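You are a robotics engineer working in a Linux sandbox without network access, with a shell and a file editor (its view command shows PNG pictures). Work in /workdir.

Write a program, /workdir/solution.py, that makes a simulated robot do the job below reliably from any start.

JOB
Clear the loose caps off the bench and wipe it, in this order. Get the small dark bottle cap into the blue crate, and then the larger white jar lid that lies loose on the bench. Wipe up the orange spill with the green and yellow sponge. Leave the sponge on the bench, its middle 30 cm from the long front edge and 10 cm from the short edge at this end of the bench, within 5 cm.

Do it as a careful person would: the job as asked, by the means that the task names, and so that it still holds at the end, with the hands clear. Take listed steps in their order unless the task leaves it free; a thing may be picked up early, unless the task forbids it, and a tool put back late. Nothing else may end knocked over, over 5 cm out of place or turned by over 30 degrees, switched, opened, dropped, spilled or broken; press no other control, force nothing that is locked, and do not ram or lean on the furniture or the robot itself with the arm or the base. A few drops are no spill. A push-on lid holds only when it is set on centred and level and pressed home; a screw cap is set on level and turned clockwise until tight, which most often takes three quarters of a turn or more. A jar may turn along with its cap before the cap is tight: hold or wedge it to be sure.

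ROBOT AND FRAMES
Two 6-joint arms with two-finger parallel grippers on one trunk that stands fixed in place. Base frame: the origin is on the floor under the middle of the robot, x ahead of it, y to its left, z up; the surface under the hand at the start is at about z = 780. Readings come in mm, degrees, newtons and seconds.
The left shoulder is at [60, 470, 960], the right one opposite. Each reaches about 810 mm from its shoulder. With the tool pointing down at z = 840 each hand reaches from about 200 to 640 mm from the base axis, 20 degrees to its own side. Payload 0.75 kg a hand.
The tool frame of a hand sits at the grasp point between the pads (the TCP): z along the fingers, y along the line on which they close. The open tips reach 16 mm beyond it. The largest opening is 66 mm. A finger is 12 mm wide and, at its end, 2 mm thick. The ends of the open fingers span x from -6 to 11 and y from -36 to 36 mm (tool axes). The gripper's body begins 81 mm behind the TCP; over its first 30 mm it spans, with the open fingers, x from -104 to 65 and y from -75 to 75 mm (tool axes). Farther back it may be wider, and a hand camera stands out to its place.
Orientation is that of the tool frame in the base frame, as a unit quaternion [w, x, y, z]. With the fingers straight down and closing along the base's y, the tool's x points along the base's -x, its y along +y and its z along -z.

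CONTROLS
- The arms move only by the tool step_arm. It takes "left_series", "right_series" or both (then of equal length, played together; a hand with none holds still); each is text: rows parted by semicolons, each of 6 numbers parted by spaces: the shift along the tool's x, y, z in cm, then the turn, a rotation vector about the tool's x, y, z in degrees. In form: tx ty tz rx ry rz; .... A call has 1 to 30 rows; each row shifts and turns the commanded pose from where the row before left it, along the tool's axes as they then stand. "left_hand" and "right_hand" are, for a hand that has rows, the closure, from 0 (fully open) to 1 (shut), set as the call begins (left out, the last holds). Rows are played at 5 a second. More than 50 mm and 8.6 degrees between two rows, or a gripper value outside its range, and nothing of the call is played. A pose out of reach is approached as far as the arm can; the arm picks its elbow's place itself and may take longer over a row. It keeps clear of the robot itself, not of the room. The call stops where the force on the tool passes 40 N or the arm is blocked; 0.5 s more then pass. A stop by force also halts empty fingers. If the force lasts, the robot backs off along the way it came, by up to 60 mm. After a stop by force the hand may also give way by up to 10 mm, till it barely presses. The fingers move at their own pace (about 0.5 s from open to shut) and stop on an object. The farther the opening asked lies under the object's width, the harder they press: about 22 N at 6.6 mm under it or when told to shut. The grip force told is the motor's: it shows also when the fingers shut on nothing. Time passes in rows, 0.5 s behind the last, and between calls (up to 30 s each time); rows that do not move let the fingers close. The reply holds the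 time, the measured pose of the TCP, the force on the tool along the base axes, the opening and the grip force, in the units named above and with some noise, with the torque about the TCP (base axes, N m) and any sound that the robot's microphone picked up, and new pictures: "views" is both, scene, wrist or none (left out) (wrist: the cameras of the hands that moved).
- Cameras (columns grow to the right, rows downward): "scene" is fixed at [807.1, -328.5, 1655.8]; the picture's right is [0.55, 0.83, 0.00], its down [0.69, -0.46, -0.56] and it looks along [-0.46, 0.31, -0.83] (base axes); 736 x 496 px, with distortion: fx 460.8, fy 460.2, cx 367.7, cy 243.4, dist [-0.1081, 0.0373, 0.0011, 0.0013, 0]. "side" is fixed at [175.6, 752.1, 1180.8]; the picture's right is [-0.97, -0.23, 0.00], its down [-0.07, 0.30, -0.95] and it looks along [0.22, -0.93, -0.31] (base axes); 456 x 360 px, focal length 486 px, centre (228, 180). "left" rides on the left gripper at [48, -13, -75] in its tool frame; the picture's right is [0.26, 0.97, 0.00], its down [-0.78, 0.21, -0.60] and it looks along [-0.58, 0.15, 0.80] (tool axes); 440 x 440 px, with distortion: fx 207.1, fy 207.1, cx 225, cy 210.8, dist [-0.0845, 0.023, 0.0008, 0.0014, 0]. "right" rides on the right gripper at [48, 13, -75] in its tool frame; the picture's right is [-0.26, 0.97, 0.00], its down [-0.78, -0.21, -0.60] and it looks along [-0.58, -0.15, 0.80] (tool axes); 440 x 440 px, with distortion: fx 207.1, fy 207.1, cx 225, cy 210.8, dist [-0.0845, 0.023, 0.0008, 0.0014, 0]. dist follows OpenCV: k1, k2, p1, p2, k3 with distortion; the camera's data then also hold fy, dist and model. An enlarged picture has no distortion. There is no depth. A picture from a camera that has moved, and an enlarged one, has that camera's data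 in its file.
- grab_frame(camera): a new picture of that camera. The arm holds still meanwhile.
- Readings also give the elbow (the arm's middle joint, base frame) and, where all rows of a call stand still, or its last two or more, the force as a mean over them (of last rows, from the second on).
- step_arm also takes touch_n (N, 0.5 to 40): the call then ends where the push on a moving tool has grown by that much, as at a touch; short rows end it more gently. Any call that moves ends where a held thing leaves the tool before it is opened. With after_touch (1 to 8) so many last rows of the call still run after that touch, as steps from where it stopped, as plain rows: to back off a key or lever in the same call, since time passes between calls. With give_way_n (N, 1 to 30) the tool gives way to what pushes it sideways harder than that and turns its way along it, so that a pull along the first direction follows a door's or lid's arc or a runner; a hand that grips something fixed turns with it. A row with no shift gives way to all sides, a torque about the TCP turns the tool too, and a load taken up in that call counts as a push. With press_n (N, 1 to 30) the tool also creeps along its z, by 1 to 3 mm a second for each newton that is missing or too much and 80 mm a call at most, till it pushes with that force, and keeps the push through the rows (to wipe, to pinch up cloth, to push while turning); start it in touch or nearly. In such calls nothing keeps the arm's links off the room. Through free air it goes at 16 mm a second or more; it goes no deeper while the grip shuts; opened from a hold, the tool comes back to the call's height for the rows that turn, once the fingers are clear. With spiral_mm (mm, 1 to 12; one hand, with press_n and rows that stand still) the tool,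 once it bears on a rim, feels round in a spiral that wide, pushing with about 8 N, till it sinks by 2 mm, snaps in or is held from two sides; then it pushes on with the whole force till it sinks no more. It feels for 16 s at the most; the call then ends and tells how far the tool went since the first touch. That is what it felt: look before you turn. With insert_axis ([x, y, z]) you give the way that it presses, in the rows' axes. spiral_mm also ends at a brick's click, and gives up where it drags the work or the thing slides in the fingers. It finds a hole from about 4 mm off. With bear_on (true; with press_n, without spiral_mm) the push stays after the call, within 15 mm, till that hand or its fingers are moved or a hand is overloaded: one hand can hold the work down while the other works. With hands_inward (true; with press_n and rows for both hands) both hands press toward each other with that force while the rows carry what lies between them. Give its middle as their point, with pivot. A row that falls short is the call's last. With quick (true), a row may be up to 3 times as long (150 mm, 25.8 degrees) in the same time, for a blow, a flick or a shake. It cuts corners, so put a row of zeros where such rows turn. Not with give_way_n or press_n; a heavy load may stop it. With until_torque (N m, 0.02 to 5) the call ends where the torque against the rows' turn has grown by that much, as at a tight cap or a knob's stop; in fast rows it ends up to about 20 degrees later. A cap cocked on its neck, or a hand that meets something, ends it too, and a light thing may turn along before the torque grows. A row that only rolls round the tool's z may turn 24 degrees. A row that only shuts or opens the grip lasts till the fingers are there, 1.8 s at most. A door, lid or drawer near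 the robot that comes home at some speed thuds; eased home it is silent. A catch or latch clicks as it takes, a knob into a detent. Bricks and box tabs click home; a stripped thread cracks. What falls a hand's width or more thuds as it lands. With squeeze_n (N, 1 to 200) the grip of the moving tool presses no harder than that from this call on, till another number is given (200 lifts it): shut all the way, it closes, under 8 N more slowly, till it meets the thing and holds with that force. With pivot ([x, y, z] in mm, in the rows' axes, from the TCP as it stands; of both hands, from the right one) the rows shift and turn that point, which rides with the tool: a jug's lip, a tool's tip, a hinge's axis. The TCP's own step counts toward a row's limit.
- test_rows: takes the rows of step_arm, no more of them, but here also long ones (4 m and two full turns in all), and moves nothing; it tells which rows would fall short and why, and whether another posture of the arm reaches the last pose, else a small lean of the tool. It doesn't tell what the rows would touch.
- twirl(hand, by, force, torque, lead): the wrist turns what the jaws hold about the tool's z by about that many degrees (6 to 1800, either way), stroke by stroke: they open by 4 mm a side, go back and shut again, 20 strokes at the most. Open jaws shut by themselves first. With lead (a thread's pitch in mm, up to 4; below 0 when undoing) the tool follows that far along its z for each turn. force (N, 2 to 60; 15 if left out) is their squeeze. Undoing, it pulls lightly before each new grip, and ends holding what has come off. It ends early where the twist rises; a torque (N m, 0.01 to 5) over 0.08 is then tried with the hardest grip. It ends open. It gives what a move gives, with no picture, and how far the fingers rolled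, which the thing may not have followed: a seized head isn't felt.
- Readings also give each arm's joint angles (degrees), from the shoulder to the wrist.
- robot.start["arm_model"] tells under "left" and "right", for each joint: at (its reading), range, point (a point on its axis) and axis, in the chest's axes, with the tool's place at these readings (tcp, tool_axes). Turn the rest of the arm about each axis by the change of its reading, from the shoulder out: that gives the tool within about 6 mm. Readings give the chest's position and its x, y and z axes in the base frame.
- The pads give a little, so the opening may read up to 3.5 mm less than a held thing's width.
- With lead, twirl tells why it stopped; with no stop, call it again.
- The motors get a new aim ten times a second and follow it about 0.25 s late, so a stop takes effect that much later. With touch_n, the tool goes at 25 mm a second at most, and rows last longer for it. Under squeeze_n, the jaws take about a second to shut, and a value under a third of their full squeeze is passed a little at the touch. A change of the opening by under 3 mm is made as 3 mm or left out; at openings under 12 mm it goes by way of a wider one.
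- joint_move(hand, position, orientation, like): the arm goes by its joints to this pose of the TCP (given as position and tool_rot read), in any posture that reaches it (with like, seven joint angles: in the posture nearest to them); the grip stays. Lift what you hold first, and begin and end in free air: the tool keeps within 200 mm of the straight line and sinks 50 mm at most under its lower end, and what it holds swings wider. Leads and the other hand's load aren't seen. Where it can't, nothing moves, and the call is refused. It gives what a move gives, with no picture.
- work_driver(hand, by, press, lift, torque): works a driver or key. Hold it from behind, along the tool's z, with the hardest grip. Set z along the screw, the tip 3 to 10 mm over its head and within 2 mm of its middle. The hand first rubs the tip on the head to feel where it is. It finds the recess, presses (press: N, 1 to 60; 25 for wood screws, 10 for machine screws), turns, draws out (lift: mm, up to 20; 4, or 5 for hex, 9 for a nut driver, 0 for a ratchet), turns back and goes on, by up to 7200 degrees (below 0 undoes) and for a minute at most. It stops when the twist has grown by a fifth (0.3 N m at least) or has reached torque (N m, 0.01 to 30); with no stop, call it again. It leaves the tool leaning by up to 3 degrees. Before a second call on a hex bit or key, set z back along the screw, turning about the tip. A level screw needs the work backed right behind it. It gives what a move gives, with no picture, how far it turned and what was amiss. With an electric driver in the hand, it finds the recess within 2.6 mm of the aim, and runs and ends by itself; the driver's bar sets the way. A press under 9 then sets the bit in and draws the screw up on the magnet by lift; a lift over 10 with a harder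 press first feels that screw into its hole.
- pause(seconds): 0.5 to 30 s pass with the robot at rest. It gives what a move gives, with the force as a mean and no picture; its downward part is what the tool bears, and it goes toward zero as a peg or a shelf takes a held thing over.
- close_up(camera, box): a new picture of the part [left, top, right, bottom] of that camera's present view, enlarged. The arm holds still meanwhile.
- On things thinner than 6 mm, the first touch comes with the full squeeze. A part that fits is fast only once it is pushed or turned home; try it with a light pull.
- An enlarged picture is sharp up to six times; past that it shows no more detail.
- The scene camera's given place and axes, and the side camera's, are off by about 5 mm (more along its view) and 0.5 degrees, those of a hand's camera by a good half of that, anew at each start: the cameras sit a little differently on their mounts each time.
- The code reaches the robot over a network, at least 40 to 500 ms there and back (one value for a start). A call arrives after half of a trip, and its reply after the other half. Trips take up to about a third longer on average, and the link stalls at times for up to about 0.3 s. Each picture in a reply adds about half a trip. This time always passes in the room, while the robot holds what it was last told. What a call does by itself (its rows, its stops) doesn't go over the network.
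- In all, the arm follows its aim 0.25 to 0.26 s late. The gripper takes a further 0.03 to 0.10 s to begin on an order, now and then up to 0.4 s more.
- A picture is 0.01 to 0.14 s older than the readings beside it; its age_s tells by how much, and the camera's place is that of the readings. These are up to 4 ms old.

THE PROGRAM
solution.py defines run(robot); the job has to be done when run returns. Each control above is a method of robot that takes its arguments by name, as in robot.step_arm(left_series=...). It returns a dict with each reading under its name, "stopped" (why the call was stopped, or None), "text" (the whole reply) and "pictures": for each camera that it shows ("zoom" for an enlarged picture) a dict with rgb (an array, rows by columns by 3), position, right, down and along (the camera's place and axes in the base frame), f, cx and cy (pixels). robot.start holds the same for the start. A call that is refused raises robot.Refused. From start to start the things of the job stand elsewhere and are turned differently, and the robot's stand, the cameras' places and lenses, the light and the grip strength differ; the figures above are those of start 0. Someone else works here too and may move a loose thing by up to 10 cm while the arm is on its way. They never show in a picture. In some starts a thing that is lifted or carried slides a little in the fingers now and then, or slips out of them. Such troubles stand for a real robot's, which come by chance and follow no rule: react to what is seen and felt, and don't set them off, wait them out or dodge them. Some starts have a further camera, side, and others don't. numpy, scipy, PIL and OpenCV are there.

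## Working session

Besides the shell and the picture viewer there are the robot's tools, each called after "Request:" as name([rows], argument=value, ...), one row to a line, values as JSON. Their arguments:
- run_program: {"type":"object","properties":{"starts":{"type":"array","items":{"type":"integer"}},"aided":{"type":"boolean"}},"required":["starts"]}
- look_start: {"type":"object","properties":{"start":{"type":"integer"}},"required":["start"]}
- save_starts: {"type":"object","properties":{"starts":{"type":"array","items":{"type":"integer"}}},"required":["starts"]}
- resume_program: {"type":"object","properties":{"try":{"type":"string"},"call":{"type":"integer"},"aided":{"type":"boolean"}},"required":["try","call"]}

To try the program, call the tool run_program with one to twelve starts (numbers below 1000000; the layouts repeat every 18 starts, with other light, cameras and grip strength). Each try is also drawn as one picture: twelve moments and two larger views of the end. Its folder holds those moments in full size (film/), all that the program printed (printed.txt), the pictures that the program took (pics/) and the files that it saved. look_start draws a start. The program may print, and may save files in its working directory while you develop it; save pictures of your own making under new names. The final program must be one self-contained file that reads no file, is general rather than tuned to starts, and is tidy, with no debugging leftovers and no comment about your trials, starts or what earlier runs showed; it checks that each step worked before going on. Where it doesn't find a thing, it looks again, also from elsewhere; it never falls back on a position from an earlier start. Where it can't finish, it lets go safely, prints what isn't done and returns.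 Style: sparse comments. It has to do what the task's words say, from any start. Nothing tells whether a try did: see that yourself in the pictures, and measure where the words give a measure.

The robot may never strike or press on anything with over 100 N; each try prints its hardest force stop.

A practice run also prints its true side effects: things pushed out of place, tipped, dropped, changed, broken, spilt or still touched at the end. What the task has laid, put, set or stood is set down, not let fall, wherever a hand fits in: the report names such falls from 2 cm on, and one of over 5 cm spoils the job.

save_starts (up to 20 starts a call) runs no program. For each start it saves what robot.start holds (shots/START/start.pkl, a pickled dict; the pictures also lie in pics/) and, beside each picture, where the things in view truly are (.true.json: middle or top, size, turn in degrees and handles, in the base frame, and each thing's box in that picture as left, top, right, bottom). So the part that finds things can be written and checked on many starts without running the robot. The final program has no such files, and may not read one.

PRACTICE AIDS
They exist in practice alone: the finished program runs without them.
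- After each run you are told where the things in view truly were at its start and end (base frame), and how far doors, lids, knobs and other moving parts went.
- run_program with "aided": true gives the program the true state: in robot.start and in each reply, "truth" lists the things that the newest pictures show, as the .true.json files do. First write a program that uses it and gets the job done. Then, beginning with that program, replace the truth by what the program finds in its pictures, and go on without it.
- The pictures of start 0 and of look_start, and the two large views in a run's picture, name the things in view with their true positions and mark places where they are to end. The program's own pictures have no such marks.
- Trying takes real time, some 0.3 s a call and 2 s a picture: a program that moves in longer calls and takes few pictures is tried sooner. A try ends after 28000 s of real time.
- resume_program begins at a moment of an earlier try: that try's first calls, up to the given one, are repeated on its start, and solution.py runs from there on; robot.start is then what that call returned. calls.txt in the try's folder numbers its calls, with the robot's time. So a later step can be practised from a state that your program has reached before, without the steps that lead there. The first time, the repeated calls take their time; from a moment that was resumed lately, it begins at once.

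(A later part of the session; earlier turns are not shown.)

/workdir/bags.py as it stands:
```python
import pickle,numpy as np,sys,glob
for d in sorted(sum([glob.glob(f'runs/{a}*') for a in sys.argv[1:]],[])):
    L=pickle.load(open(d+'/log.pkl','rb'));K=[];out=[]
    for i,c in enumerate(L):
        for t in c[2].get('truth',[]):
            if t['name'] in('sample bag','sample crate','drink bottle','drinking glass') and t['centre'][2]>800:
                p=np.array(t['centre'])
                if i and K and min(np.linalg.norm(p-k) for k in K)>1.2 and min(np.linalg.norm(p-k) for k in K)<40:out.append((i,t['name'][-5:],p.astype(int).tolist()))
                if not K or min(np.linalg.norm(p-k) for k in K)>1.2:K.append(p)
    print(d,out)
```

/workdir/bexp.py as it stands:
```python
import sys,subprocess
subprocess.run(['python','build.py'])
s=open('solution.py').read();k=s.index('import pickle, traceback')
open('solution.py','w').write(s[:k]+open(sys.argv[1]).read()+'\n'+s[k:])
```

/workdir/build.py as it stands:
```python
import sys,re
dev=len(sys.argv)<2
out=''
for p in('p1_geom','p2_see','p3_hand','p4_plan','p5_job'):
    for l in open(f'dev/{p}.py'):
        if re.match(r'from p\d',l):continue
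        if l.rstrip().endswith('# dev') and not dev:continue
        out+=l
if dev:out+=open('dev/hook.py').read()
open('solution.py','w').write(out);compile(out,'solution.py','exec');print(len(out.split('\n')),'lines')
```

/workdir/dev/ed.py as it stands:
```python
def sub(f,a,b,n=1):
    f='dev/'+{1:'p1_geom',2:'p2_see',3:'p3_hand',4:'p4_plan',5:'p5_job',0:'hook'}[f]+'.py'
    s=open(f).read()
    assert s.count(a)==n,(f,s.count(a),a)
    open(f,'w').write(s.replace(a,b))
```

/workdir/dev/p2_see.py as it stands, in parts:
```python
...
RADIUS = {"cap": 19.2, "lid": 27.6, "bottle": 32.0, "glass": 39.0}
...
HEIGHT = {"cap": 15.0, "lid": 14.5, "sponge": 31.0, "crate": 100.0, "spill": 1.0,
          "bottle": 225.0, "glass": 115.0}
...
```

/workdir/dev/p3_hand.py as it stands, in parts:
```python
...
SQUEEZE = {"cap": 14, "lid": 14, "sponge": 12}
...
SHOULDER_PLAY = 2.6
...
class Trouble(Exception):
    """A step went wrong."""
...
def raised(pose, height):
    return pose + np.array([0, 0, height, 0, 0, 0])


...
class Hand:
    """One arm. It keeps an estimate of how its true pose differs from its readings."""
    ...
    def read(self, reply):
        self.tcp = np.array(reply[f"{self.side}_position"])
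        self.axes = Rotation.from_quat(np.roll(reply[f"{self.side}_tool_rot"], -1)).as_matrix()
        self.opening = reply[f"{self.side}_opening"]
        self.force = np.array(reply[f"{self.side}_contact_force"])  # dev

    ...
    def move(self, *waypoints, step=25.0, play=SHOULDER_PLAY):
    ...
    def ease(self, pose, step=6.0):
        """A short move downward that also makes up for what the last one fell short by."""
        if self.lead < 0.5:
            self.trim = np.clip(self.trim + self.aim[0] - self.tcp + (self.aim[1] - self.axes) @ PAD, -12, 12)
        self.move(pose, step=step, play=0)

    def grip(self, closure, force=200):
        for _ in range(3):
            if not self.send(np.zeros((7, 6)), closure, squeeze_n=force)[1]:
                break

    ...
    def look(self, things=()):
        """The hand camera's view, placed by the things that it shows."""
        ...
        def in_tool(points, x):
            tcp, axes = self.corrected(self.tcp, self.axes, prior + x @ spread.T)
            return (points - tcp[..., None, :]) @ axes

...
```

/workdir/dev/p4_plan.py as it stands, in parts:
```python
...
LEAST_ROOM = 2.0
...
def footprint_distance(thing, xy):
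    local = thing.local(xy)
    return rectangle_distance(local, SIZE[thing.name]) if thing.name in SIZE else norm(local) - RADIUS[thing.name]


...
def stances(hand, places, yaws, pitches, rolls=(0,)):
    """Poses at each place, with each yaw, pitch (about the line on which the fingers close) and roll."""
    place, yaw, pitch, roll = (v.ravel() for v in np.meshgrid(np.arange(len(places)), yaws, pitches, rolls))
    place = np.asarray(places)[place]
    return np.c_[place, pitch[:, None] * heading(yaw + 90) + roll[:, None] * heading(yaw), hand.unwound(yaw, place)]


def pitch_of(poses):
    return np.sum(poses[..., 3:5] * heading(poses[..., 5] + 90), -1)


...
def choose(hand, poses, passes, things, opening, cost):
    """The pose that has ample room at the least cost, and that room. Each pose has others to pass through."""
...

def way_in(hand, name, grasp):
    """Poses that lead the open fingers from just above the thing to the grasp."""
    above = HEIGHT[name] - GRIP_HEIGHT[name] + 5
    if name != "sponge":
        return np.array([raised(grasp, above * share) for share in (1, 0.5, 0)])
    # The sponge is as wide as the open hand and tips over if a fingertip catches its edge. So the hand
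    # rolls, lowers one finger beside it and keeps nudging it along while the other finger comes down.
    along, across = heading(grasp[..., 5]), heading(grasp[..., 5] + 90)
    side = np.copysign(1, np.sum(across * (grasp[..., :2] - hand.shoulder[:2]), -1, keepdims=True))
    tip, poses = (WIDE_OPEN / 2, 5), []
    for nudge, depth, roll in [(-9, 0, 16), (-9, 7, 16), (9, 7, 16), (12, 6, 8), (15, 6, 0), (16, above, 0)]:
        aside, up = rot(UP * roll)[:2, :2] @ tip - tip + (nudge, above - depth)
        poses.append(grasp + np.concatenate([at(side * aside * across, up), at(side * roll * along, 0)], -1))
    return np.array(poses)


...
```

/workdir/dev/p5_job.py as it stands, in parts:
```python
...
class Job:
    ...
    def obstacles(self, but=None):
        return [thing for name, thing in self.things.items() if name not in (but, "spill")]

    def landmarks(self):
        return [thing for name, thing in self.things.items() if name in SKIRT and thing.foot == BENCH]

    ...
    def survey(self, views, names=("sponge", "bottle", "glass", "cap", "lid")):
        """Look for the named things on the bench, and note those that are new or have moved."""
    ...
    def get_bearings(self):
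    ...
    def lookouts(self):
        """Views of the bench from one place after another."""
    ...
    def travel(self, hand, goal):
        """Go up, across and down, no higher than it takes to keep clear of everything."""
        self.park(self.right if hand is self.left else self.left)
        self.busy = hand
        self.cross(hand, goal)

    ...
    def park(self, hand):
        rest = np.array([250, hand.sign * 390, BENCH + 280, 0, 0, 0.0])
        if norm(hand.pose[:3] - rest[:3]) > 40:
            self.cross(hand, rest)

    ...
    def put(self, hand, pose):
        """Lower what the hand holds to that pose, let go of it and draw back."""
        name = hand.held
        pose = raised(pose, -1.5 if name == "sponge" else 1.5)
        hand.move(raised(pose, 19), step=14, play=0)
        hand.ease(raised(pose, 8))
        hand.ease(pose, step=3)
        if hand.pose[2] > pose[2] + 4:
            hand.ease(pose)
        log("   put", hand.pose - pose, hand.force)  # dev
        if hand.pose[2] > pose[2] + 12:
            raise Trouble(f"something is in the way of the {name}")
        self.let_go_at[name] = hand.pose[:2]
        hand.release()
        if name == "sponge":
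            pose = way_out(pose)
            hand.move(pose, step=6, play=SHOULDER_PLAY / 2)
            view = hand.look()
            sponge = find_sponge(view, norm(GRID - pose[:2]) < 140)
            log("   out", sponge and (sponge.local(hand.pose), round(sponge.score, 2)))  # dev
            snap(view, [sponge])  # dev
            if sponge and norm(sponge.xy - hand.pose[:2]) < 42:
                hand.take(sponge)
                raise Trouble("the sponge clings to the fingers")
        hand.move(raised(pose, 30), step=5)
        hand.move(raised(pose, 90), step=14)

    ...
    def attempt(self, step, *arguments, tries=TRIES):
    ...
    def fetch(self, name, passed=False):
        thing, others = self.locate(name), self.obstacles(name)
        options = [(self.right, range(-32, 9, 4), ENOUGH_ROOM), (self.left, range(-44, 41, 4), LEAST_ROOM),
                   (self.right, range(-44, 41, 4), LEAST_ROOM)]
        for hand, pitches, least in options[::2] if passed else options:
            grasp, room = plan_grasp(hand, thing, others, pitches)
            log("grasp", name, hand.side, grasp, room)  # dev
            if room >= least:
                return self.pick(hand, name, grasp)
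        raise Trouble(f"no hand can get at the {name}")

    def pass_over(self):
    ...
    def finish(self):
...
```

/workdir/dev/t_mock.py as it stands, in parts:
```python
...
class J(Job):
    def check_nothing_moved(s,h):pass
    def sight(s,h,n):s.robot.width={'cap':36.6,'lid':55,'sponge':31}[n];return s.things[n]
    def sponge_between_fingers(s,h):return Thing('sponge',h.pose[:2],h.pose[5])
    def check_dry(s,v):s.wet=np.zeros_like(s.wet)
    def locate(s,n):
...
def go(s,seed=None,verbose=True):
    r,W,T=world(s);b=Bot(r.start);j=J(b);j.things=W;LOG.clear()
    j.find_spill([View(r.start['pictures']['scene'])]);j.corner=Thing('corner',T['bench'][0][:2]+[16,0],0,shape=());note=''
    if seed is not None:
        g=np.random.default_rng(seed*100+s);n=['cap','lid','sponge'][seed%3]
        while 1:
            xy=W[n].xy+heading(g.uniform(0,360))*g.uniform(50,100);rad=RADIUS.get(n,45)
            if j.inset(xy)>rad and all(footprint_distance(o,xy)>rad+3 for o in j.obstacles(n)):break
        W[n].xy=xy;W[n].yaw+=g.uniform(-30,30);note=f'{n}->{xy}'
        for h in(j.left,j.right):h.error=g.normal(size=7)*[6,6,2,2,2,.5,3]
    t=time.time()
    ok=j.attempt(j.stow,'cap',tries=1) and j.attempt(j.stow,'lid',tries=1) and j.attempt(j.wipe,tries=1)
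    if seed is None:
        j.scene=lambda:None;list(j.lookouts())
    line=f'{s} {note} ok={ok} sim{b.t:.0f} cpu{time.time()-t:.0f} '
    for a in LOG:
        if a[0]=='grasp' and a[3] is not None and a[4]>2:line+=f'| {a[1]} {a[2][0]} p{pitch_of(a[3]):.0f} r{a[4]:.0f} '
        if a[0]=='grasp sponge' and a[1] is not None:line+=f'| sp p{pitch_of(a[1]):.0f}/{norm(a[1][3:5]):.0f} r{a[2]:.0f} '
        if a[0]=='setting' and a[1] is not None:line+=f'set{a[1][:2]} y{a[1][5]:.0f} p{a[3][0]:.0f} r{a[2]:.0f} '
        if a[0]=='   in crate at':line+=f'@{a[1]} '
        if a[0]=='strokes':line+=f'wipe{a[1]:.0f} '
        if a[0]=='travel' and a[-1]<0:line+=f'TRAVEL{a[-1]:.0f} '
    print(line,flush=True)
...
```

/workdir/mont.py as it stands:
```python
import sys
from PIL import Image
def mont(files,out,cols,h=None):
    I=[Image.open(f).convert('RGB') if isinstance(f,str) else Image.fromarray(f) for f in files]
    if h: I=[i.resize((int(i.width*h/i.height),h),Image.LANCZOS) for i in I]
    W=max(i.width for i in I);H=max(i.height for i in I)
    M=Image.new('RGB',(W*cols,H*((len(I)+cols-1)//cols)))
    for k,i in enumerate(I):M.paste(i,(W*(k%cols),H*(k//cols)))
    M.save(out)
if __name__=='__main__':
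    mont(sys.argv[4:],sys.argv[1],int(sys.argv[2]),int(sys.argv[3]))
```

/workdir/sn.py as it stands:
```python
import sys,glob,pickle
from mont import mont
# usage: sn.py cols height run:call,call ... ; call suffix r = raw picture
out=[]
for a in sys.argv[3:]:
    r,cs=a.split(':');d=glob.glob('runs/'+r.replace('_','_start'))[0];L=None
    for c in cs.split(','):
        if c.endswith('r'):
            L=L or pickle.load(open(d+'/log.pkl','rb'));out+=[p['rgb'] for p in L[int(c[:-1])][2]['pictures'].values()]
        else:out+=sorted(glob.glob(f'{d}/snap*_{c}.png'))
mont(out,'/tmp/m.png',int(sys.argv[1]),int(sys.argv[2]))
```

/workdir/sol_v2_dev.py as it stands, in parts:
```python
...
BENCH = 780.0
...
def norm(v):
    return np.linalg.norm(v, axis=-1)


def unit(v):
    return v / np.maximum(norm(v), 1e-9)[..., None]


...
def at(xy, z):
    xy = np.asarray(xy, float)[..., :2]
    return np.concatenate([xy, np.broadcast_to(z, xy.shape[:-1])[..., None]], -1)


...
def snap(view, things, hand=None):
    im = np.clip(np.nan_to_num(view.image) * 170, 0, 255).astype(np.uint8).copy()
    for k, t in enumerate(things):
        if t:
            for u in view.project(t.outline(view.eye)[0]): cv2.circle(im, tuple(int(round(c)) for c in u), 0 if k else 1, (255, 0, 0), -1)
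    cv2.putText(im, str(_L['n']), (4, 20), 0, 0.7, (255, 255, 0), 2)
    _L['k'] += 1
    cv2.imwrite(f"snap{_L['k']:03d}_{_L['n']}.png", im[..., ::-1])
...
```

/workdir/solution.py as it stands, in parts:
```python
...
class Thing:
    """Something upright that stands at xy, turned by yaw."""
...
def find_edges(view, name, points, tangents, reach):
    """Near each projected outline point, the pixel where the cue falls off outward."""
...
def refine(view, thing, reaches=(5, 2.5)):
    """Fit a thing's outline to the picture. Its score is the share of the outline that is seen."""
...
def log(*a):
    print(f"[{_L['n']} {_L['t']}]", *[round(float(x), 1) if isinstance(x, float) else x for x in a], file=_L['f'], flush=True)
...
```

```bash
cd /workdir && python build.py final && cp solution.py sol_v3_final.py; python bags.py 017_start40 | cut -c1-200; grep -hE "INJECT drop" runs/017*/out.txt | cut -c1-80;  sed -n '/INJECT shift sponge/,$p' runs/017_start49/out.txt | grep -E "INJECT|TROUBLE|between|grasp|gripped|survey|strokes|sight|wet" | cut -c1-150
```

```text
1270 lines
runs/017_start40 [(50, 'crate', [389, -261, 830]), (50, 'e bag', [314, -257, 844]), (50, 'e bag', [331, -193, 831]), (50, 'e bag', [299, -290, 847]), (50, 'e bag', [301, -305, 844])]
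[22 54.0] INJECT drop cap [ 378.2 -107.4  929.1   -4.6    0.3  -50.9]
[79 187.1] INJECT drop lid [ 483.3 -278.1  804.9   -2.   -12.2  -14. ]
[120 273.9] INJECT drop sponge [401.5  -9.2 793.6  -3.5  -2.8  45.2]
[26 63.4] INJECT drop cap [ 361.6 -275.8  867.5    0.6   -0.2  -99.2]
[78 179.6] INJECT drop lid [446.7 -20.3 880.6  -1.3 -16.4 -10.2]
[131 289.0] INJECT drop sponge [392.3  14.5 817.6   0.3  -0.3  41.4]
[23 66.0] INJECT drop cap [342.5  35.6 849.3   0.9  -0.4 -79.8]
[126 329.3] INJECT drop lid [338.6  95.2 834.4  12.5 -10.6  49.8]
[181 459.8] INJECT drop sponge [400.3 120.8 789.   -0.6  -0.9 -59.9]
[22 50.9] INJECT drop cap [402.   21.  866.7  -3.7 -23.9 -10.2]
[79 170.6] INJECT drop lid [449.8  44.8 818.1 -17.8 -17.1 -46.1]
[175 355.6] INJECT drop sponge [476.7  70.5 817.9  -0.1   0.4  62. ]
[134 279.0] INJECT shift sponge [-62.9 -13.7]
[134 279.0] grasp sponge [447.4 229.1 794.    0.    0.   89.7] 99.0
[138 292.0] survey sponge [(array([510.2, 243. ]), 90, 0.88), (array([516., 240.]), 89, 0.66)] was [447.4 229.1]
[138 292.0] TROUBLE something has been moved
[139 295.2] grasp sponge [510.2 243.  794.    0.    0.   89.7] 92.1
[144 302.7] sight sponge (array([-0.2, -0. ]), -1.1, 0.57) err [ 6.1  2.2  3.8 -0.7  4.7  0.9  0.9] 16
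[146 305.8] sight sponge (array([0. , 0.1]), -0.7, 0.55) err [ 6.7  2.2  3.3 -0.5  4.5  1.1  0.5] 17
[146 305.8] TROUBLE the sponge is not where it was
[150 310.4] survey sponge [(array([510.2, 243. ]), 90, 0.91)] was None
[150 310.4] grasp sponge [510.2 243.  794.    0.    0.   89.8] 92.2
[155 319.8] sight sponge (array([-0.1, -0.1]), -0.3, 0.45) err [ 6.3  7.5 -2.9 -1.7  5.3  1.6  0.7] 20
[155 319.8] TROUBLE the sponge is not where it was
[159 323.8] survey sponge [(array([510.2, 242.9]), 90, 0.79)] was None
[159 323.8] grasp sponge [510.2 242.9 794.    0.    0.   89.7] 92.1
[164 332.7] sight sponge (array([0. , 0.1]), -0.0, 0.8) err [ 6.8 12.2 -4.4 -3.6  5.4  1.8  0.5] 23
[166 335.8] sight sponge (array([-0.1,  0. ]), -0.2, 0.75) err [ 7.1 12.8 -4.  -3.4  5.8  1.9  0.5] 24
[168 337.8] sight sponge (array([0.4, 0.1]), -0.1, 0.77) err [ 7.5 12.1 -2.9 -3.2  5.8  2.   0.4] 25
[171 344.6]    between [-4.9 -1.4] 3.9 [0.36, 0.23, 0.45, 0.64, 0.57, 0.46, 0.36]
[173 350.3]    gripped 33.5 [ 1.  -0.8  0.5 -0.3 -0.1 -0.2] [-2.6  1.5  5.6]
[174 352.1] strokes 28.0 (8, array([470.9,  56.1, 794.5,  -0.3,   0.2,  60. ]), array([419.3,  85.8, 794.5,  -0.3,   0.2,  60. ]))
[175 355.6] INJECT drop sponge [476.7  70.5 817.9  -0.1   0.4  62. ]
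[178 362.8] TROUBLE the held thing left the tool
[183 370.2] survey sponge [(array([481.1,  69. ]), 65, 0.73), (array([475.9,  66.9]), 62, 0.75)] was None
[183 370.2] grasp sponge [475.9  66.9 794.  -10.6   5.5  62.5] 50.5
[188 378.8] sight sponge (array([-0.1,  0.1]), -0.5, 0.86) err [ 9.2  6.1 -4.4 -0.9  5.2  1.5  2.8] 29
[190 381.8] sight sponge (array([-0.1,  0.1]), -0.6, 0.88) err [ 9.3  5.5 -4.3 -0.8  5.   1.6  2.6] 30
[192 383.7] sight sponge (array([-0.1,  0.1]), -0.6, 0.91) err [ 9.4  5.3 -4.3 -0.7  4.9  1.6  2.6] 31
[195 390.3]    between [-1.4 -1.4] 2.0 [0.45, 0.64, 0.82, 0.57, 0.45, 0.48, 0.45]
[197 396.2]    gripped 29.8 [ 1.4 -1.4  2.6 -0.4 -0.1  0.2] [-16.3  13.2   4.4]
[198 398.1] strokes 28.6 (8, array([470.9,  56.1, 796.6, -10.6,   6.1,  60. ]), array([419.3,  85.8, 796.6, -10.6,   6.1,  60. ]))
[200 401.3] TROUBLE the sponge is not in the fingers
[205 409.3] survey sponge [(array([501.6,  51.8]), 19, 0.62), (array([498.7,  52.3]), 19, 0.8)] was None
[205 409.3] grasp sponge [498.7  52.3 794.   -8.5  -3.   19.2] 16.3
[210 419.3] sight sponge (array([ 0.1, -0. ]), -0.5, 0.89) err [ 8.9  2.  -4.  -0.9  4.5  2.   3.5] 35
[212 422.4] sight sponge (array([0.1, 0. ]), -0.3, 0.89) err [ 8.9  1.9 -4.  -0.9  4.3  2.1  3.3] 36
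[214 424.4] sight sponge (array([ 0.1, -0. ]), -0.2, 0.95) err [ 9.   2.  -3.8 -1.   4.1  2.1  3.2] 37
[217 430.9]    between [1.3 0. ] -0.1 [0.45, 0.39, 0.66, 0.79, 0.41, 0.41, 0.43]
[219 436.9]    gripped 31.2 [ 1.1 -2.   3.3 -0.2 -0.2  0.1] [ 5.6 -5.2  5.9]
[220 438.7] strokes 28.1 (8, array([459.4,  61.5, 797.3,   0.1,  -0.1,  45. ]), array([414.5, 106.4, 797.3,   0.1,  -0.1,  45. ]))
[233 483.2] wet 0 of 4500
[233 483.2] wet 0 of 4500
[243 498.6] survey sponge [(array([599. , 212.1]), 178, 0.95), (array([593.8, 213.8]), 179, 0.79)] was None
[246 505.6] wet 0 of 4500
[246 505.6] wet 0 of 4500
```

```bash
cd /workdir && grep -E "sight|corner|survey crate" runs/017_start49/out.txt | awk 'NR<3||NR%3==0' | cut -c1-130 | head -9; python sn.py 3 440 017_49:142,144,155,164,188,1r
```

```text
[1 0] survey crate [ 442.1 -164.9] 189.3 0.8 was None
[3 2.6] corner (array([310.5, 311.7]), 0.0)
[13 35.8] sight cap (array([ 0.1, -0. ]), -1.2, 0.83) err [ 4.2 -7.6  0.7 -0.2  0.5 -0.2  1.9] 4
[34 73.1] sight cap (array([ 0.1, -0. ]), -0.1, 0.92) err [ 4.2 -7.6  0.8 -0.1  0.5 -0.2  1.9] 8
[66 152.6] sight lid (array([-0., -0.]), -0.0, 1.0) err [ 8.1  5.3 -4.2 -0.3  3.2  0.1  2.1] 4
[72 159.4] sight lid (array([ 1.2, -0.1]), -0.2, 0.75) err [ 8.5  6.  -2.2  0.5  3.8  0.2  1.6] 7
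[95 200.9] sight lid (array([-0.1,  0. ]), -0.0, 0.85) err [5.7 5.2 0.8 0.3 4.5 0.6 1.5] 12
[119 249.2] sight lid (array([0. , 0.1]), 7.2, 0.94) err [ 6.2 -7.3 -0.5 -0.4  0.8 -0.3  0.7] 14
[155 319.8] sight sponge (array([-0.1, -0.1]), -0.3, 0.45) err [ 6.3  7.5 -2.9 -1.7  5.3  1.6  0.7] 20
```

View /tmp/m.png

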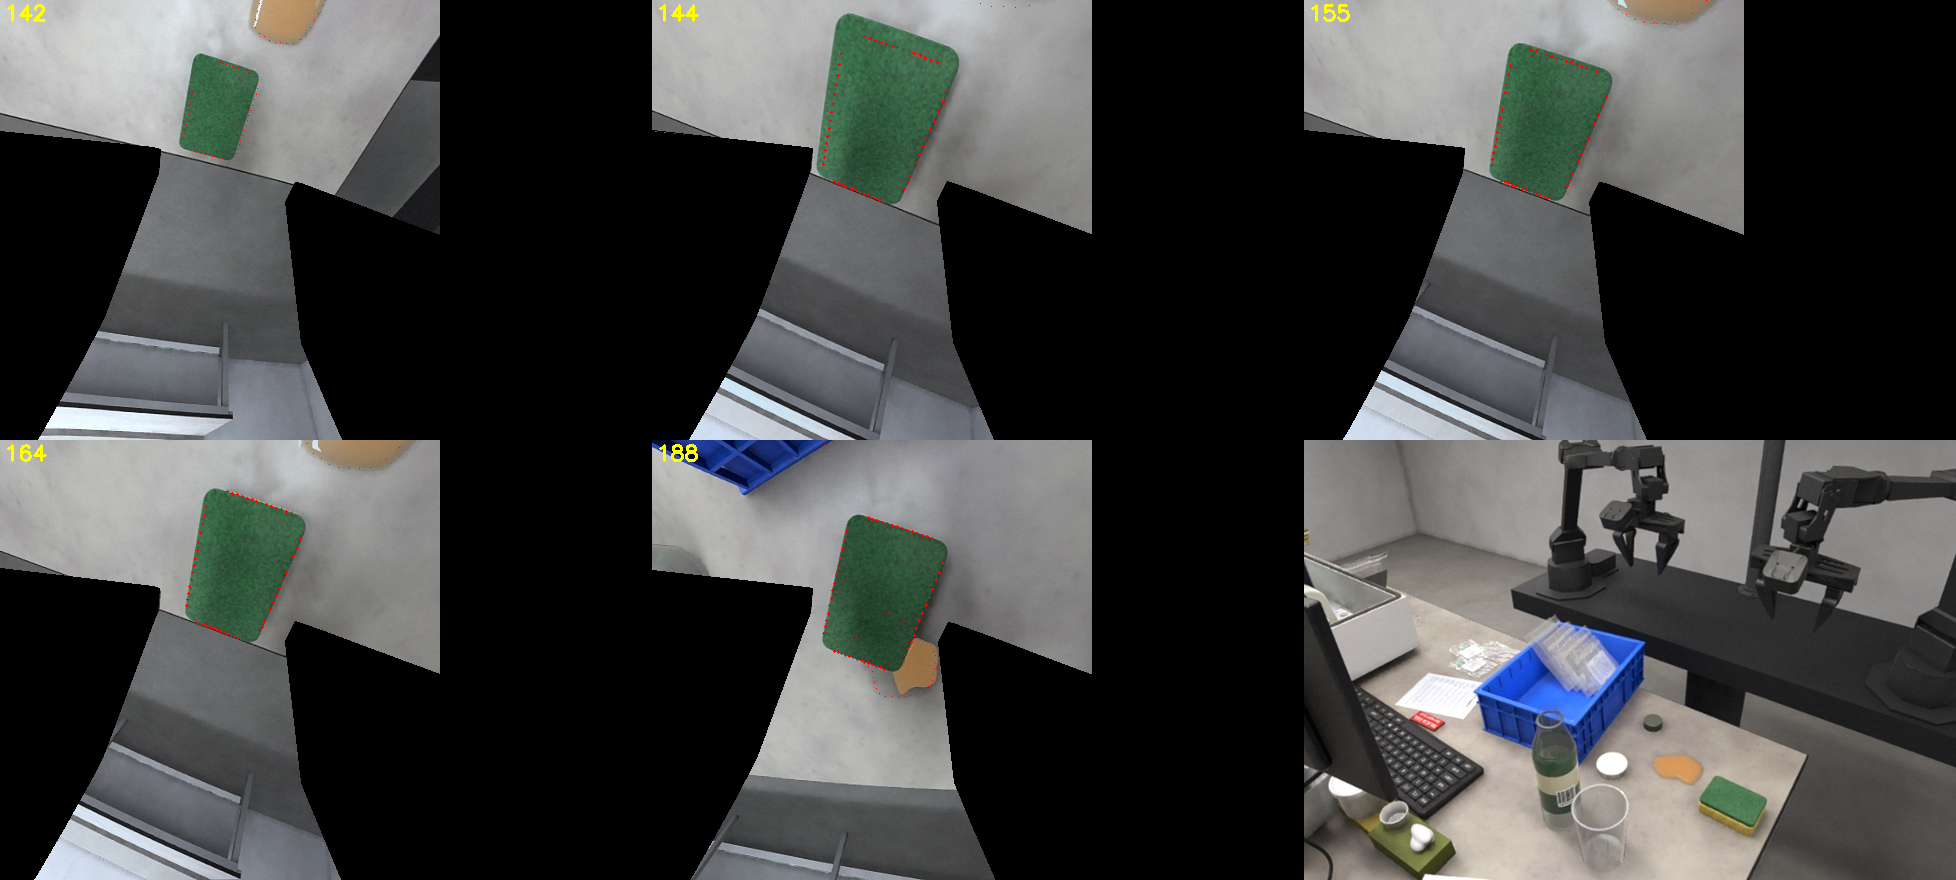

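```bash
cd /workdir && nproc && cat > dev/rec.py <<'E'
"""Replay a run's own program on its logged replies and record its looks."""
import sys,pickle,os,tempfile,io,contextlib
d=os.path.abspath(sys.argv[1]);L=pickle.load(open(d+'/log.pkl','rb'));os.chdir(tempfile.mkdtemp())
G={};exec(open(d+'/solution.py').read(),G);G['log']=G['snap']=lambda *a:None
class R:
    class Refused(Exception):pass
    start=L[0][2];i=0
    def __getattr__(s,n):
        def f(**k):
            s.i+=1;assert L[s.i][0]==n and L[s.i][1].keys()==k.keys(),s.i;return L[s.i][2]
        return f
r=R();out=[];look=G['Hand'].look
def l(self,things=()):
    out.append((self.side,r.i+1,[(t.name,t.xy.copy(),t.yaw,t.score,t.shape) for t in things]));return look(self,things)
G['Hand'].look=l
with contextlib.redirect_stdout(io.StringIO()):G['_run'](r)
pickle.dump(out,open(d+'/looks.pkl','wb'))
E
ls -d runs/01[1347]* | OMP_NUM_THREADS=1 xargs -P4 -n1 python dev/rec.py 2>&1 | tail -3
cat > dev/t_looks.py <<'E'
import sys,pickle,glob,re,builtins,os;sys.path[:0]=['dev','.']
builtins.log=lambda *a:None
from p3_hand import *
from multiprocessing import Pool
class R:
    def step_arm(s,**k):return s.r
def one(f):
    d=os.path.dirname(f);L=pickle.load(open(d+'/log.pkl','rb'));r=R();r.start=L[0][2];H={s:Hand(r,s) for s in('left','right')};out=[]
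    S={int(l[1:].split()[0]):l.split()[3] for l in open(d+'/out.txt') if '] sight ' in l}
    for side,i,T in pickle.load(open(f,'rb')):
        r.r=L[i][2];T=[Thing(*t) for t in T];v=H[side].look(T)
        if i in S:out.append((d[5:],i,S[i],refine(v,[t for t in T if t.name==S[i]][0]).score,H[side].error[2]))
    return out
if __name__=='__main__':
    A=sum(Pool(4).map(one,sorted(glob.glob('runs/*/looks.pkl'))),[])
    for n in('cap','lid','sponge'):
        a=sorted([x for x in A if x[2]==n],key=lambda x:x[3]);print(n,len(a),np.percentile([x[3] for x in a],[5,25,50]).round(2),[f'{x[0]}:{x[1]} {x[3]:.2f} z{x[4]:.0f}' for x in a[:4]])
E
OMP_NUM_THREADS=1 python dev/t_looks.py
cat > /tmp/e.py <<'E'
import sys;sys.path.insert(0,'dev')
from ed import sub
sub(2,"    found = (peak > 0.018) & (peak >= before)",'''    faintest = 0.06 if name == "sponge" else 0.018
    found = (peak > faintest) & (peak >= before)''')
sub(3,'''        for reach in (7, 4) if outlines else ():
            seen = []
            for name, points, tangents in outlines:
                local = in_tool(points, x)
                pixels, normals, found = find_edges(view, name, local, in_tool(points + tangents, x) - local, reach)
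                slack = np.hypot(''','''        for reach, wider in ((7, 4), (7, 1), (4, 1)) if outlines else ():
            seen = []
            for name, points, tangents in outlines:
                local, scale = in_tool(points, x), wider if name == "sponge" else 1
                pixels, normals, found = find_edges(view, name, local, in_tool(points + tangents, x) - local, scale * reach)
                slack = scale * np.hypot(''')
E
python /tmp/e.py; OMP_NUM_THREADS=1 python dev/t_looks.py
```

```text
2
cap 79 [0.66 0.83 0.9 ] ['017_start40:33 0.48 z0', '017_start40:35 0.56 z-0', '017_start40:37 0.56 z-1', '013_start35:9 0.62 z-4']
lid 123 [0.88 0.94 0.96] ['017_start49:72 0.75 z-2', '011_start33:64 0.83 z-3', '014_start5050:64 0.85 z-1', '017_start49:95 0.85 z1']
sponge 75 [0.76 0.87 0.91] ['017_start49:155 0.45 z-3', '017_start49:146 0.55 z3', '017_start49:144 0.57 z4', '017_start49:166 0.75 z-4']
cap 79 [0.62 0.81 0.88] ['017_start40:33 0.35 z0', '013_start35:9 0.56 z-4', '017_start40:35 0.60 z-1', '017_start48:36 0.60 z5']
lid 123 [0.9  0.94 0.96] ['017_start49:72 0.73 z-2', '011_start33:64 0.83 z-3', '013_start39:43 0.83 z-0', '014_start5050:64 0.85 z-1']
sponge 75 [0.77 0.87 0.91] ['013_start40:65 0.73 z-1', '017_start49:166 0.75 z-4', '013_start40:61 0.77 z-1', '014_start777777:89 0.77 z1']
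```

```bash
cd /workdir && cat > /tmp/e.py <<'E'
import sys;sys.path.insert(0,'dev')
from ed import sub
sub(3,'''        for reach, wider in ((7, 4), (7, 1), (4, 1)) if outlines else ():
            seen = []
            for name, points, tangents in outlines:
                local, scale = in_tool(points, x), wider if name == "sponge" else 1
                pixels, normals, found = find_edges(view, name, local, in_tool(points + tangents, x) - local, scale * reach)
                slack = scale * np.hypot(''','''        passes = [(7, outlines), (4, outlines)] if outlines else []
        large = [(name, points, tangents) for name, points, tangents in outlines
                 if name == "sponge" and norm(points.mean(0) - eye) < 200]
        if large:
            passes.insert(0, (28, large))
        for reach, used in passes:
            seen = []
            for name, points, tangents in used:
                local = in_tool(points, x)
                pixels, normals, found = find_edges(view, name, local, in_tool(points + tangents, x) - local, reach)
                slack = max(1, reach / 7) * np.hypot(''')
sub(4,'"sponge": 14.0}','"sponge": 11.5}\nWIPE_HEIGHT = 7.0')
sub(4,"BENCH + 10), poses","BENCH + 9), poses")
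sub(4,"at((corners + middle) @ axes, hand.took[2])","at((corners + middle) @ axes, BENCH + WIPE_HEIGHT)")
sub(5,'''        self.travel(hand, raised(strokes[0], 25))
        self.things.pop("spill", None)
        hand.ease(raised(strokes[0], 10))
        strokes = raised(strokes, -7)
''','''        self.travel(hand, raised(strokes[0], 32))
        self.things.pop("spill", None)
        hand.ease(raised(strokes[0], 16))
''')
E
python /tmp/e.py; OMP_NUM_THREADS=1 python dev/t_looks.py; grep -E "^\[(4[6-9]|5[01]) " runs/017_start40/out.txt | cut -c1-160
```

```text
cap 79 [0.66 0.83 0.9 ] ['017_start40:33 0.46 z0', '017_start40:35 0.48 z-1', '017_start40:37 0.56 z-1', '013_start35:9 0.62 z-4']
lid 123 [0.9  0.96 0.96] ['011_start33:64 0.83 z-3', '017_start49:72 0.85 z-2', '017_start49:95 0.85 z1', '013_start39:43 0.88 z-0']
sponge 75 [0.82 0.88 0.91] ['017_start49:155 0.77 z-7', '017_start49:168 0.77 z-5', '017_start49:164 0.79 z-5', '017_start49:192 0.80 z-4']
[47 115.9]       true lid38.0 [ 425. -251.  810.] 179
[47 115.9]       moved right 11 [ 430.2 -248.2  809.8   13.5   12.7  136.2] off [-0.3  0.3 -0.4  1.  -0.2] lead 0.0 F [3.7 1.3 5.8] 36.9
[48 117.2]       true lid38.0 [ 426. -252.  800.] 179
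[48 117.2]       moved right 3 [ 430.9 -248.9  799.6   13.3   12.5  136.2] off [ 0.4 -0.4  0.4  0.8 -0.5] lead 0.0 F [4.  0.  5.4] 36.9
[49 118.8]       true lid38.0 [ 426. -252.  792.] 179
[49 118.8]       moved right 4 [ 430.6 -248.7  791.7   13.    12.4  136.1] off [ 0.1 -0.2  0.5  0.5 -0.6] lead 0.0 F [3.2 0.2 9.2] 36.9
[49 118.8]    put [ 0.1 -0.2  0.5  0.5 -0.6 -0. ] [3.2 0.2 9.2]
[50 121.1]       true lid38.0 [ 424. -253.  792.] 180
[50 121.1]       true sample crate225.0 [ 389. -261.  830.] 0
[51 123.4]       moved right 8 [ 427.5 -248.9  820.5   13.4   12.6  136.6] off [-2.9 -0.4 -0.7  0.9 -0.4] lead 2.6 F [ 1.   0.4 -9. ] 50.9
```

```bash
cd /workdir && cat > /tmp/e.py <<'E'
import sys;sys.path.insert(0,'dev')
from ed import sub
sub(5,'-1.5 if name == "sponge" else 1.5','-1.5 if name == "sponge" else 3')
s=open('dev/t_mock.py').read()
s=s.replace("if a[0]=='grasp' and a[3] is not None and a[4]>2:","if a[0]=='grasp' and a[3] is not None and (a[4]>2 or not ok):")
s=s.replace("note=f'{n}->{xy}'","note=f'{n}->{xy} '+' '.join(f'{o.name}{footprint_distance(o,xy)-rad:.0f}' for o in j.obstacles(n) if footprint_distance(o,xy)<rad+60)")
open('dev/t_mock.py','w').write(s)
E
python /tmp/e.py; export OMP_NUM_THREADS=1; (python dev/t_mock.py 1 4 7 10 0 3 > /tmp/a.txt &  python dev/t_mock.py 13 16 19 22 6 9 > /tmp/b.txt; wait); cat /tmp/a.txt /tmp/b.txt | grep -c ok=True;  cat /tmp/a.txt /tmp/b.txt | grep -v ok=True | sed 's/| cap r p.*@\[[^]]*\]//' | cut -c1-200
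```

```text
205
Trouble: no hand can get at the lid
0 lid->[531. -89.] crate8 ok=False sim49 cpu0  | lid r p-32 r-31 | lid l p-44 r-6 | lid r p-44 r-22 
Trouble: no hand can get at the lid
8 lid->[540. -84.] crate15 bottle43 ok=False sim49 cpu0  | lid r p-32 r-32 | lid r p-44 r-25 
Trouble: no hand can get at the lid
15 lid->[530. -36.] crate4 ok=False sim48 cpu0  | lid r p-32 r-44 | lid l p-40 r-6 | lid r p-36 r-38 
Trouble: no hand can get at the lid
1 lid->[576. -66.] crate29 bottle55 ok=False sim49 cpu0  | lid r p-24 r-39 | lid r p-36 r-31 
Trouble: no hand can get at the lid
17 lid->[569. -65.] crate43 bottle37 ok=False sim52 cpu0  | lid r p-28 r-4 | lid r p-28 r-4 
Trouble: no hand can get at the lid
2 lid->[597. -24.] crate40 ok=False sim49 cpu0  | lid r p-44 r-35 
Trouble: no hand can get at the lid
5 lid->[541. -93.] crate4 bottle49 ok=False sim50 cpu0  | lid r p-32 r-40 | lid r p-44 r-26 
Trouble: no hand can get at the lid
1 lid->[572. -55.] crate39 ok=False sim49 cpu0  | lid r p-32 r-34 | lid r p-40 r-21 
Trouble: no hand can get at the lid
6 lid->[598. -56.] crate27 ok=False sim48 cpu0  | lid r p-28 r-40 | lid r p-40 r-33 
Trouble: no hand can get at the lid
8 lid->[522. -87.] crate9 bottle59 ok=False sim49 cpu0  | lid r p-32 r-26 | lid l p-44 r-9 | lid r p-44 r-22 
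Trouble: no hand can get at the lid
11 lid->[499. -72.] crate3 bottle58 ok=False sim50 cpu0  | lid r p-28 r-28 | lid l p-40 r-1 | lid r p-36 r-22 
```

```bash
cd /workdir && cat > /tmp/e.py <<'E'
import sys;sys.path.insert(0,'dev')
from ed import sub
sub(4,'''def way_in(hand''','''def plan_pull(hand, thing, things):
    """The poses between which shut fingertips on top of a thing draw it toward the shoulder."""
    outward = unit(thing.xy - hand.shoulder[:2])
    place = at(thing.xy - outward * RADIUS[thing.name] / 4, BENCH + HEIGHT[thing.name])
    yaw = np.degrees(np.arctan2(outward[1], outward[0]))
    poses = stances(hand, [place], yaw + np.arange(-30, 31, 10), range(-56, 1, 4))
    pull = np.r_[-70 * outward, np.zeros(4)]
    pose, room = choose(hand, poses, [poses + pull], things, 0, 0.2 * np.abs(pitch_of(poses)))
    log("pull", pose, room)  # dev
    if room < LEAST_ROOM:
        raise Trouble(f"no hand can get at the {thing.name}")
    return pose, pose + pull


def way_in(hand''')
sub(5,'''        raise Trouble(f"no hand can get at the {name}")
''','''        self.pull_out(self.left, name)
        raise Trouble(f"the {name} lay where no hand could grip it")

    def pull_out(self, hand, name):
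        start, end = plan_pull(hand, self.things[name], self.obstacles(name))
        self.travel(hand, raised(start, 170))
        self.check_nothing_moved(hand)
        hand.move(raised(start, 60), step=18, play=0)
        self.sight(hand, name)
        del self.things[name]
        hand.grip(1, SQUEEZE[name])
        hand.ease(raised(start, 16))
        hand.ease(start, step=3)
        hand.move(end, step=6, play=SHOULDER_PLAY / 2)
        hand.move(raised(end, 60), step=8)
''')
s=open('dev/t_mock.py').read()
s=s.replace("    def check_dry(s,v)","    def pull_out(s,h,n):\n        t=s.things[n];a,b=plan_pull(h,t,s.obstacles(n));Job.pull_out(s,h,n);t.xy=t.xy+(b-a)[:2];s.things[n]=t\n    def check_dry(s,v)")
s=s.replace("j.attempt(j.stow,'lid',tries=1)","j.attempt(j.stow,'lid',tries=3)")
s=s.replace("        if a[0]=='strokes'","        if a[0]=='pull' and a[1] is not None:line+=f'PULL p{pitch_of(a[1]):.0f} r{a[2]:.0f} '\n        if a[0]=='strokes'")
open('dev/t_mock.py','w').write(s)
E
python /tmp/e.py; export OMP_NUM_THREADS=1; (python dev/t_mock.py 1 4 7 10 > /tmp/a.txt &  python dev/t_mock.py 13 16 19 22 > /tmp/b.txt; wait); cat /tmp/a.txt /tmp/b.txt | grep -c ok=True;  cat /tmp/a.txt /tmp/b.txt | grep -E "ok=False|PULL" | sed -E 's/sim.*(PULL p[^ ]* r[^ ]* (TRAVEL[^ ]*)?).*/\1/' | cut -c1-200
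cat > dev/exp6.py <<'E'

_full = run
def run(robot):
    job = Job(robot); job.get_bearings(); hand = job.left
    for v in job.lookouts(): snap(v, [None] + job.landmarks()); job.survey([v])
    job.attempt(job.stow, 'cap')
    lid = job.things['lid']; push = np.array([62., -52])
    end, _ = plan_pull(hand, Thing('lid', lid.xy + push), job.obstacles('lid')); start = end - np.r_[push, 0, 0, 0, 0]
    job.travel(hand, raised(start, 60)); job.sight(hand, 'lid'); hand.grip(1, 12); hand.ease(raised(start, 16)); hand.ease(start, step=3)
    hand.move(end, step=6, play=0); hand.move(raised(end, 90), step=8); hand.grip(0); job.park(hand)
    log('INJECT pushed')
    if job.attempt(job.stow, 'lid'): job.attempt(job.wipe)
    job.finish()
E
python bexp.py dev/exp6.py
```

```text
140
0 lid->[531. -89.] crate8 ok=True PULL p-44 r19 
8 lid->[540. -84.] crate15 bottle43 ok=False sim53 cpu0 | cap r p-8 r27 set[ 349. -272.] y-99 p0 r14 @[-48. -61.] | lid r p-32 r-32 | lid r p-44 r-25 | lid r p-32 r-32 | lid r p-44 r-25 | lid r p-32 r
15 lid->[530. -36.] crate4 ok=True PULL p-36 r14 
1 lid->[576. -66.] crate29 bottle55 ok=False sim53 cpu0 | cap r p-8 r26 set[ 369. -265.] y-99 p0 r14 @[-48. -61.] | lid r p-24 r-39 | lid r p-36 r-31 | lid r p-24 r-39 | lid r p-36 r-31 | lid r p-24 r
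17 lid->[569. -65.] crate43 bottle37 ok=True PULL p-56 r18 
2 lid->[597. -24.] crate40 ok=True PULL p-56 r11 
5 lid->[541. -93.] crate4 bottle49 ok=True PULL p-56 r15 
1 lid->[572. -55.] crate39 ok=False PULL p-56 r2 
6 lid->[598. -56.] crate27 ok=False sim52 cpu0 | cap r p-8 r28 set[ 434. -285.] y-90 p0 r14 @[-48. -61.] | lid r p-28 r-40 | lid r p-40 r-33 | lid r p-28 r-40 | lid r p-40 r-33 | lid r p-28 r-40 | lid
8 lid->[522. -87.] crate9 bottle59 ok=True PULL p-48 r20 
11 lid->[499. -72.] crate3 bottle58 ok=True PULL p-36 r14 
1368 lines
```

Request:
run_program(starts=[37,54], aided=true)

```text
start 37: the program ran to its end; ended at 388 s after 156 calls; force stops 0; side effects: none; picture: runs/018_start37/film.png
truly, at the start (base frame, mm): lid middle [350.0, -20.0, 788.0], turned -90.0 degrees; sample crate middle [421.0, -221.0, 830.0], turned -99.0 degrees; lid middle [490.0, -20.0, 787.0], turned -90.0 degrees; sponge middle [387.0, 220.0, 796.0]; lab bench middle [727.0, -1615.0, 390.0], turned -90.0 degrees; sample bag middle [505.0, -167.0, 845.0], turned -9.0 degrees; sample bag middle [509.0, -182.0, 848.0], turned -9.0 degrees; sample bag middle [498.0, -216.0, 845.0], turned -9.0 degrees; sample bag middle [512.0, -205.0, 841.0], turned -9.0 degrees; sample bag middle [500.0, -240.0, 837.0], turned -9.0 degrees; sample bag middle [504.0, -253.0, 842.0], turned -9.0 degrees; sample bag middle [489.0, -274.0, 836.0], turned -9.0 degrees; drinking glass middle [639.0, 71.0, 838.0], turned -90.0 degrees
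truly, at the end (base frame, mm): lid middle [399.0, -240.0, 792.0], turned -52.0 degrees; sample crate middle [421.0, -221.0, 830.0], turned -99.0 degrees; lid middle [334.0, -202.0, 791.0], turned 102.0 degrees; sponge middle [541.0, 167.0, 796.0]; lab bench middle [727.0, -1615.0, 390.0], turned -90.0 degrees; sample bag middle [338.0, -492.0, 783.0], turned 2.0 degrees; sample bag middle [382.0, -538.0, 790.0], turned -6.0 degrees; sample bag middle [411.0, -495.0, 783.0], turned 2.0 degrees; sample bag middle [489.0, -274.0, 836.0], turned -9.0 degrees; sample bag middle [504.0, -253.0, 842.0], turned -9.0 degrees; sample bag middle [500.0, -240.0, 837.0], turned -9.0 degrees; sample bag middle [498.0, -216.0, 845.0], turned -9.0 degrees; sample bag middle [512.0, -205.0, 841.0], turned -9.0 degrees; sample bag middle [509.0, -182.0, 848.0], turned -9.0 degrees; sample bag middle [505.0, -167.0, 845.0], turned -9.0 degrees; test order form middle [524.0, -460.0, 780.0], its own corners [[494.0, -564.0, 780.0], [612.0, -523.0, 780.0], [554.0, -356.0, 780.0], [436.0, -397.0, 780.0]], 100% lying open
Done.

start 54: the program ran to its end; ended at 125 s after 47 calls; force stops 0; side effects: sponge was laid on the spill, not wiped over it; picture: runs/018_start54/film.png
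truly, at the start (base frame, mm): lid middle [350.0, -20.0, 788.0], turned -90.0 degrees; sample crate middle [421.0, -221.0, 830.0], turned -99.0 degrees; lid middle [490.0, -20.0, 787.0], turned -90.0 degrees; sponge middle [370.0, 190.0, 796.0]; lab bench middle [727.0, -1615.0, 390.0], turned -90.0 degrees; sample bag middle [505.0, -167.0, 845.0], turned -9.0 degrees; sample bag middle [509.0, -182.0, 848.0], turned -9.0 degrees; sample bag middle [498.0, -216.0, 845.0], turned -9.0 degrees; sample bag middle [512.0, -205.0, 841.0], turned -9.0 degrees; sample bag middle [500.0, -240.0, 837.0], turned -9.0 degrees; sample bag middle [504.0, -253.0, 842.0], turned -9.0 degrees; sample bag middle [489.0, -274.0, 836.0], turned -9.0 degrees; drinking glass middle [639.0, 71.0, 838.0], turned -90.0 degrees; drink bottle middle [680.0, -147.0, 892.0], turned -158.0 degrees
truly, at the end (base frame, mm): lid middle [391.0, -231.0, 792.0], turned -58.0 degrees; sample crate middle [421.0, -221.0, 830.0], turned -99.0 degrees; lid middle [490.0, -20.0, 787.0], turned -90.0 degrees; sponge middle [370.0, 190.0, 796.0]; lab bench middle [727.0, -1615.0, 390.0], turned -90.0 degrees; sample bag middle [498.0, -216.0, 845.0], turned -9.0 degrees; sample bag middle [489.0, -274.0, 836.0], turned -9.0 degrees; sample bag middle [500.0, -240.0, 837.0], turned -9.0 degrees; sample bag middle [504.0, -253.0, 842.0], turned -9.0 degrees; sample bag middle [512.0, -205.0, 841.0], turned -9.0 degrees; sample bag middle [509.0, -182.0, 848.0], turned -9.0 degrees; sample bag middle [505.0, -167.0, 845.0], turned -9.0 degrees; test order form middle [524.0, -460.0, 780.0], its own corners [[494.0, -564.0, 780.0], [612.0, -523.0, 780.0], [554.0, -356.0, 780.0], [436.0, -397.0, 780.0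]], 100% lying open; sample bag middle [338.0, -492.0, 783.0], turned 2.0 degrees; silica gel packet middle [604.0, -412.0, 783.0], turned -84.0 degrees; drink bottle middle [680.0, -147.0, 892.0], turned -158.0 degrees
CRASH + push), job.obstacles('lid')); start = end - np.r_[push, 0, 0, 0, 0]
             ~~~~~~~~~^^^^^^^^^^^^^^^^^^^^^^^^^^^^^^^^^^^^^^^^^^^^^^^^^^^^^^^^^
  File "solution.py", line 838, in plan_pull
    raise Trouble(f"no hand can get at the {thing.name}")
<run_path>.Trouble: no hand can get at the lid
```

```bash
cd /workdir && python build.py final && grep -E "survey|pull|INJECT|true lid56|grasp lid|gripped|between|wet" runs/018_start37/out.txt | cut -c1-140 | head -24; grep -E "survey|pull" runs/018_start54/out.txt | cut -c1-140 | tail -5; python - <<'E'
import glob
from mont import mont
mont(sorted(glob.glob('runs/018_start37/snap*'))[:7],'/tmp/m.png',4,300)
E
```

```text
1303 lines
[1 0]       true lid56.0 [490. -20. 787.] 0
[1 0] survey crate [ 429.2 -225.9] 351.5 0.8 was None
[1 0] survey sponge [(array([391.9, 214.2]), 98, 0.75)] was None
[1 0] survey cap [(array([357.3, -25.6]), 28, 0.85)] was None
[1 0] survey lid [(array([496.9, -24.9]), 8, 0.96)] was None
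[3 2.6] survey bottle [(array([ 678., -138.]), 0, 1.69)] was None
[3 2.6] survey glass [(array([644.,  66.]), 0, 1.31)] was None
[36 101.3]    gripped 36.7 [-3.  -0.4 -1.4  0.2  0.2  0.6] [0.6 3.8 8.3]
[48 125.7] pull [554.3 -71.8 794.5 -44.4 -18.3 -67.6] 13.5
[56 157.3]       true lid56.0 [497. -28. 787.] 0
[60 173.0] INJECT pushed
[60 173.0] grasp lid right [496.9 -24.9 788.   -5.6 -31.5 -10. ] 13.2
[60 173.0] grasp lid left [496.9 -24.9 788.  -12.9 -15.3 -40. ] 30.9
[73 197.4]       true lid56.0 [494. -31. 788.] 0
[73 197.4]    gripped 55.4 [-2.3 -2.6 -0.3 -1.3 -0.8  0.1] [ 1.3 -3.7  4.7]
[74 199.1]       true lid56.0 [495. -27. 808.] 0
[75 202.1]       true lid56.0 [452. -19. 813.] 1
[76 202.8]       true lid56.0 [451. -19. 809.] 1
[77 204.0]       true lid56.0 [450. -19. 801.] 1
[78 205.3]       true lid56.0 [449. -20. 790.] 1
[79 207.9]       true lid56.0 [449. -20. 787.] 0
[83 212.6] survey lid [(array([447.1, -17.8]), -7, 0.96), (array([455.6, -25.1]), 13, 1.0)] was None
[83 212.6] grasp lid right [455.6 -25.1 788.   -6.8 -18.8 -20. ] 18.4
[98 246.1]    gripped 55.4 [-0.6 -0.  -1.3  0.2 -0.2 -0. ] [-5.6 -6.5  5.9]
[3 2.7] survey bottle [(array([ 698., -142.]), 0, 1.42)] was None
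[3 2.7] survey glass [(array([658.,  72.]), 0, 1.29)] was None
[47 124.7] pull [565.2 -62.9 794.5 -25.  -50.1 -26.5] 1.8
    end, _ = plan_pull(hand, Thing('lid', lid.xy + push), job.obstacles('lid')); start = end - np.r_[push, 0, 0, 0, 0]
  File "solution.py", line 838, in plan_pull
```

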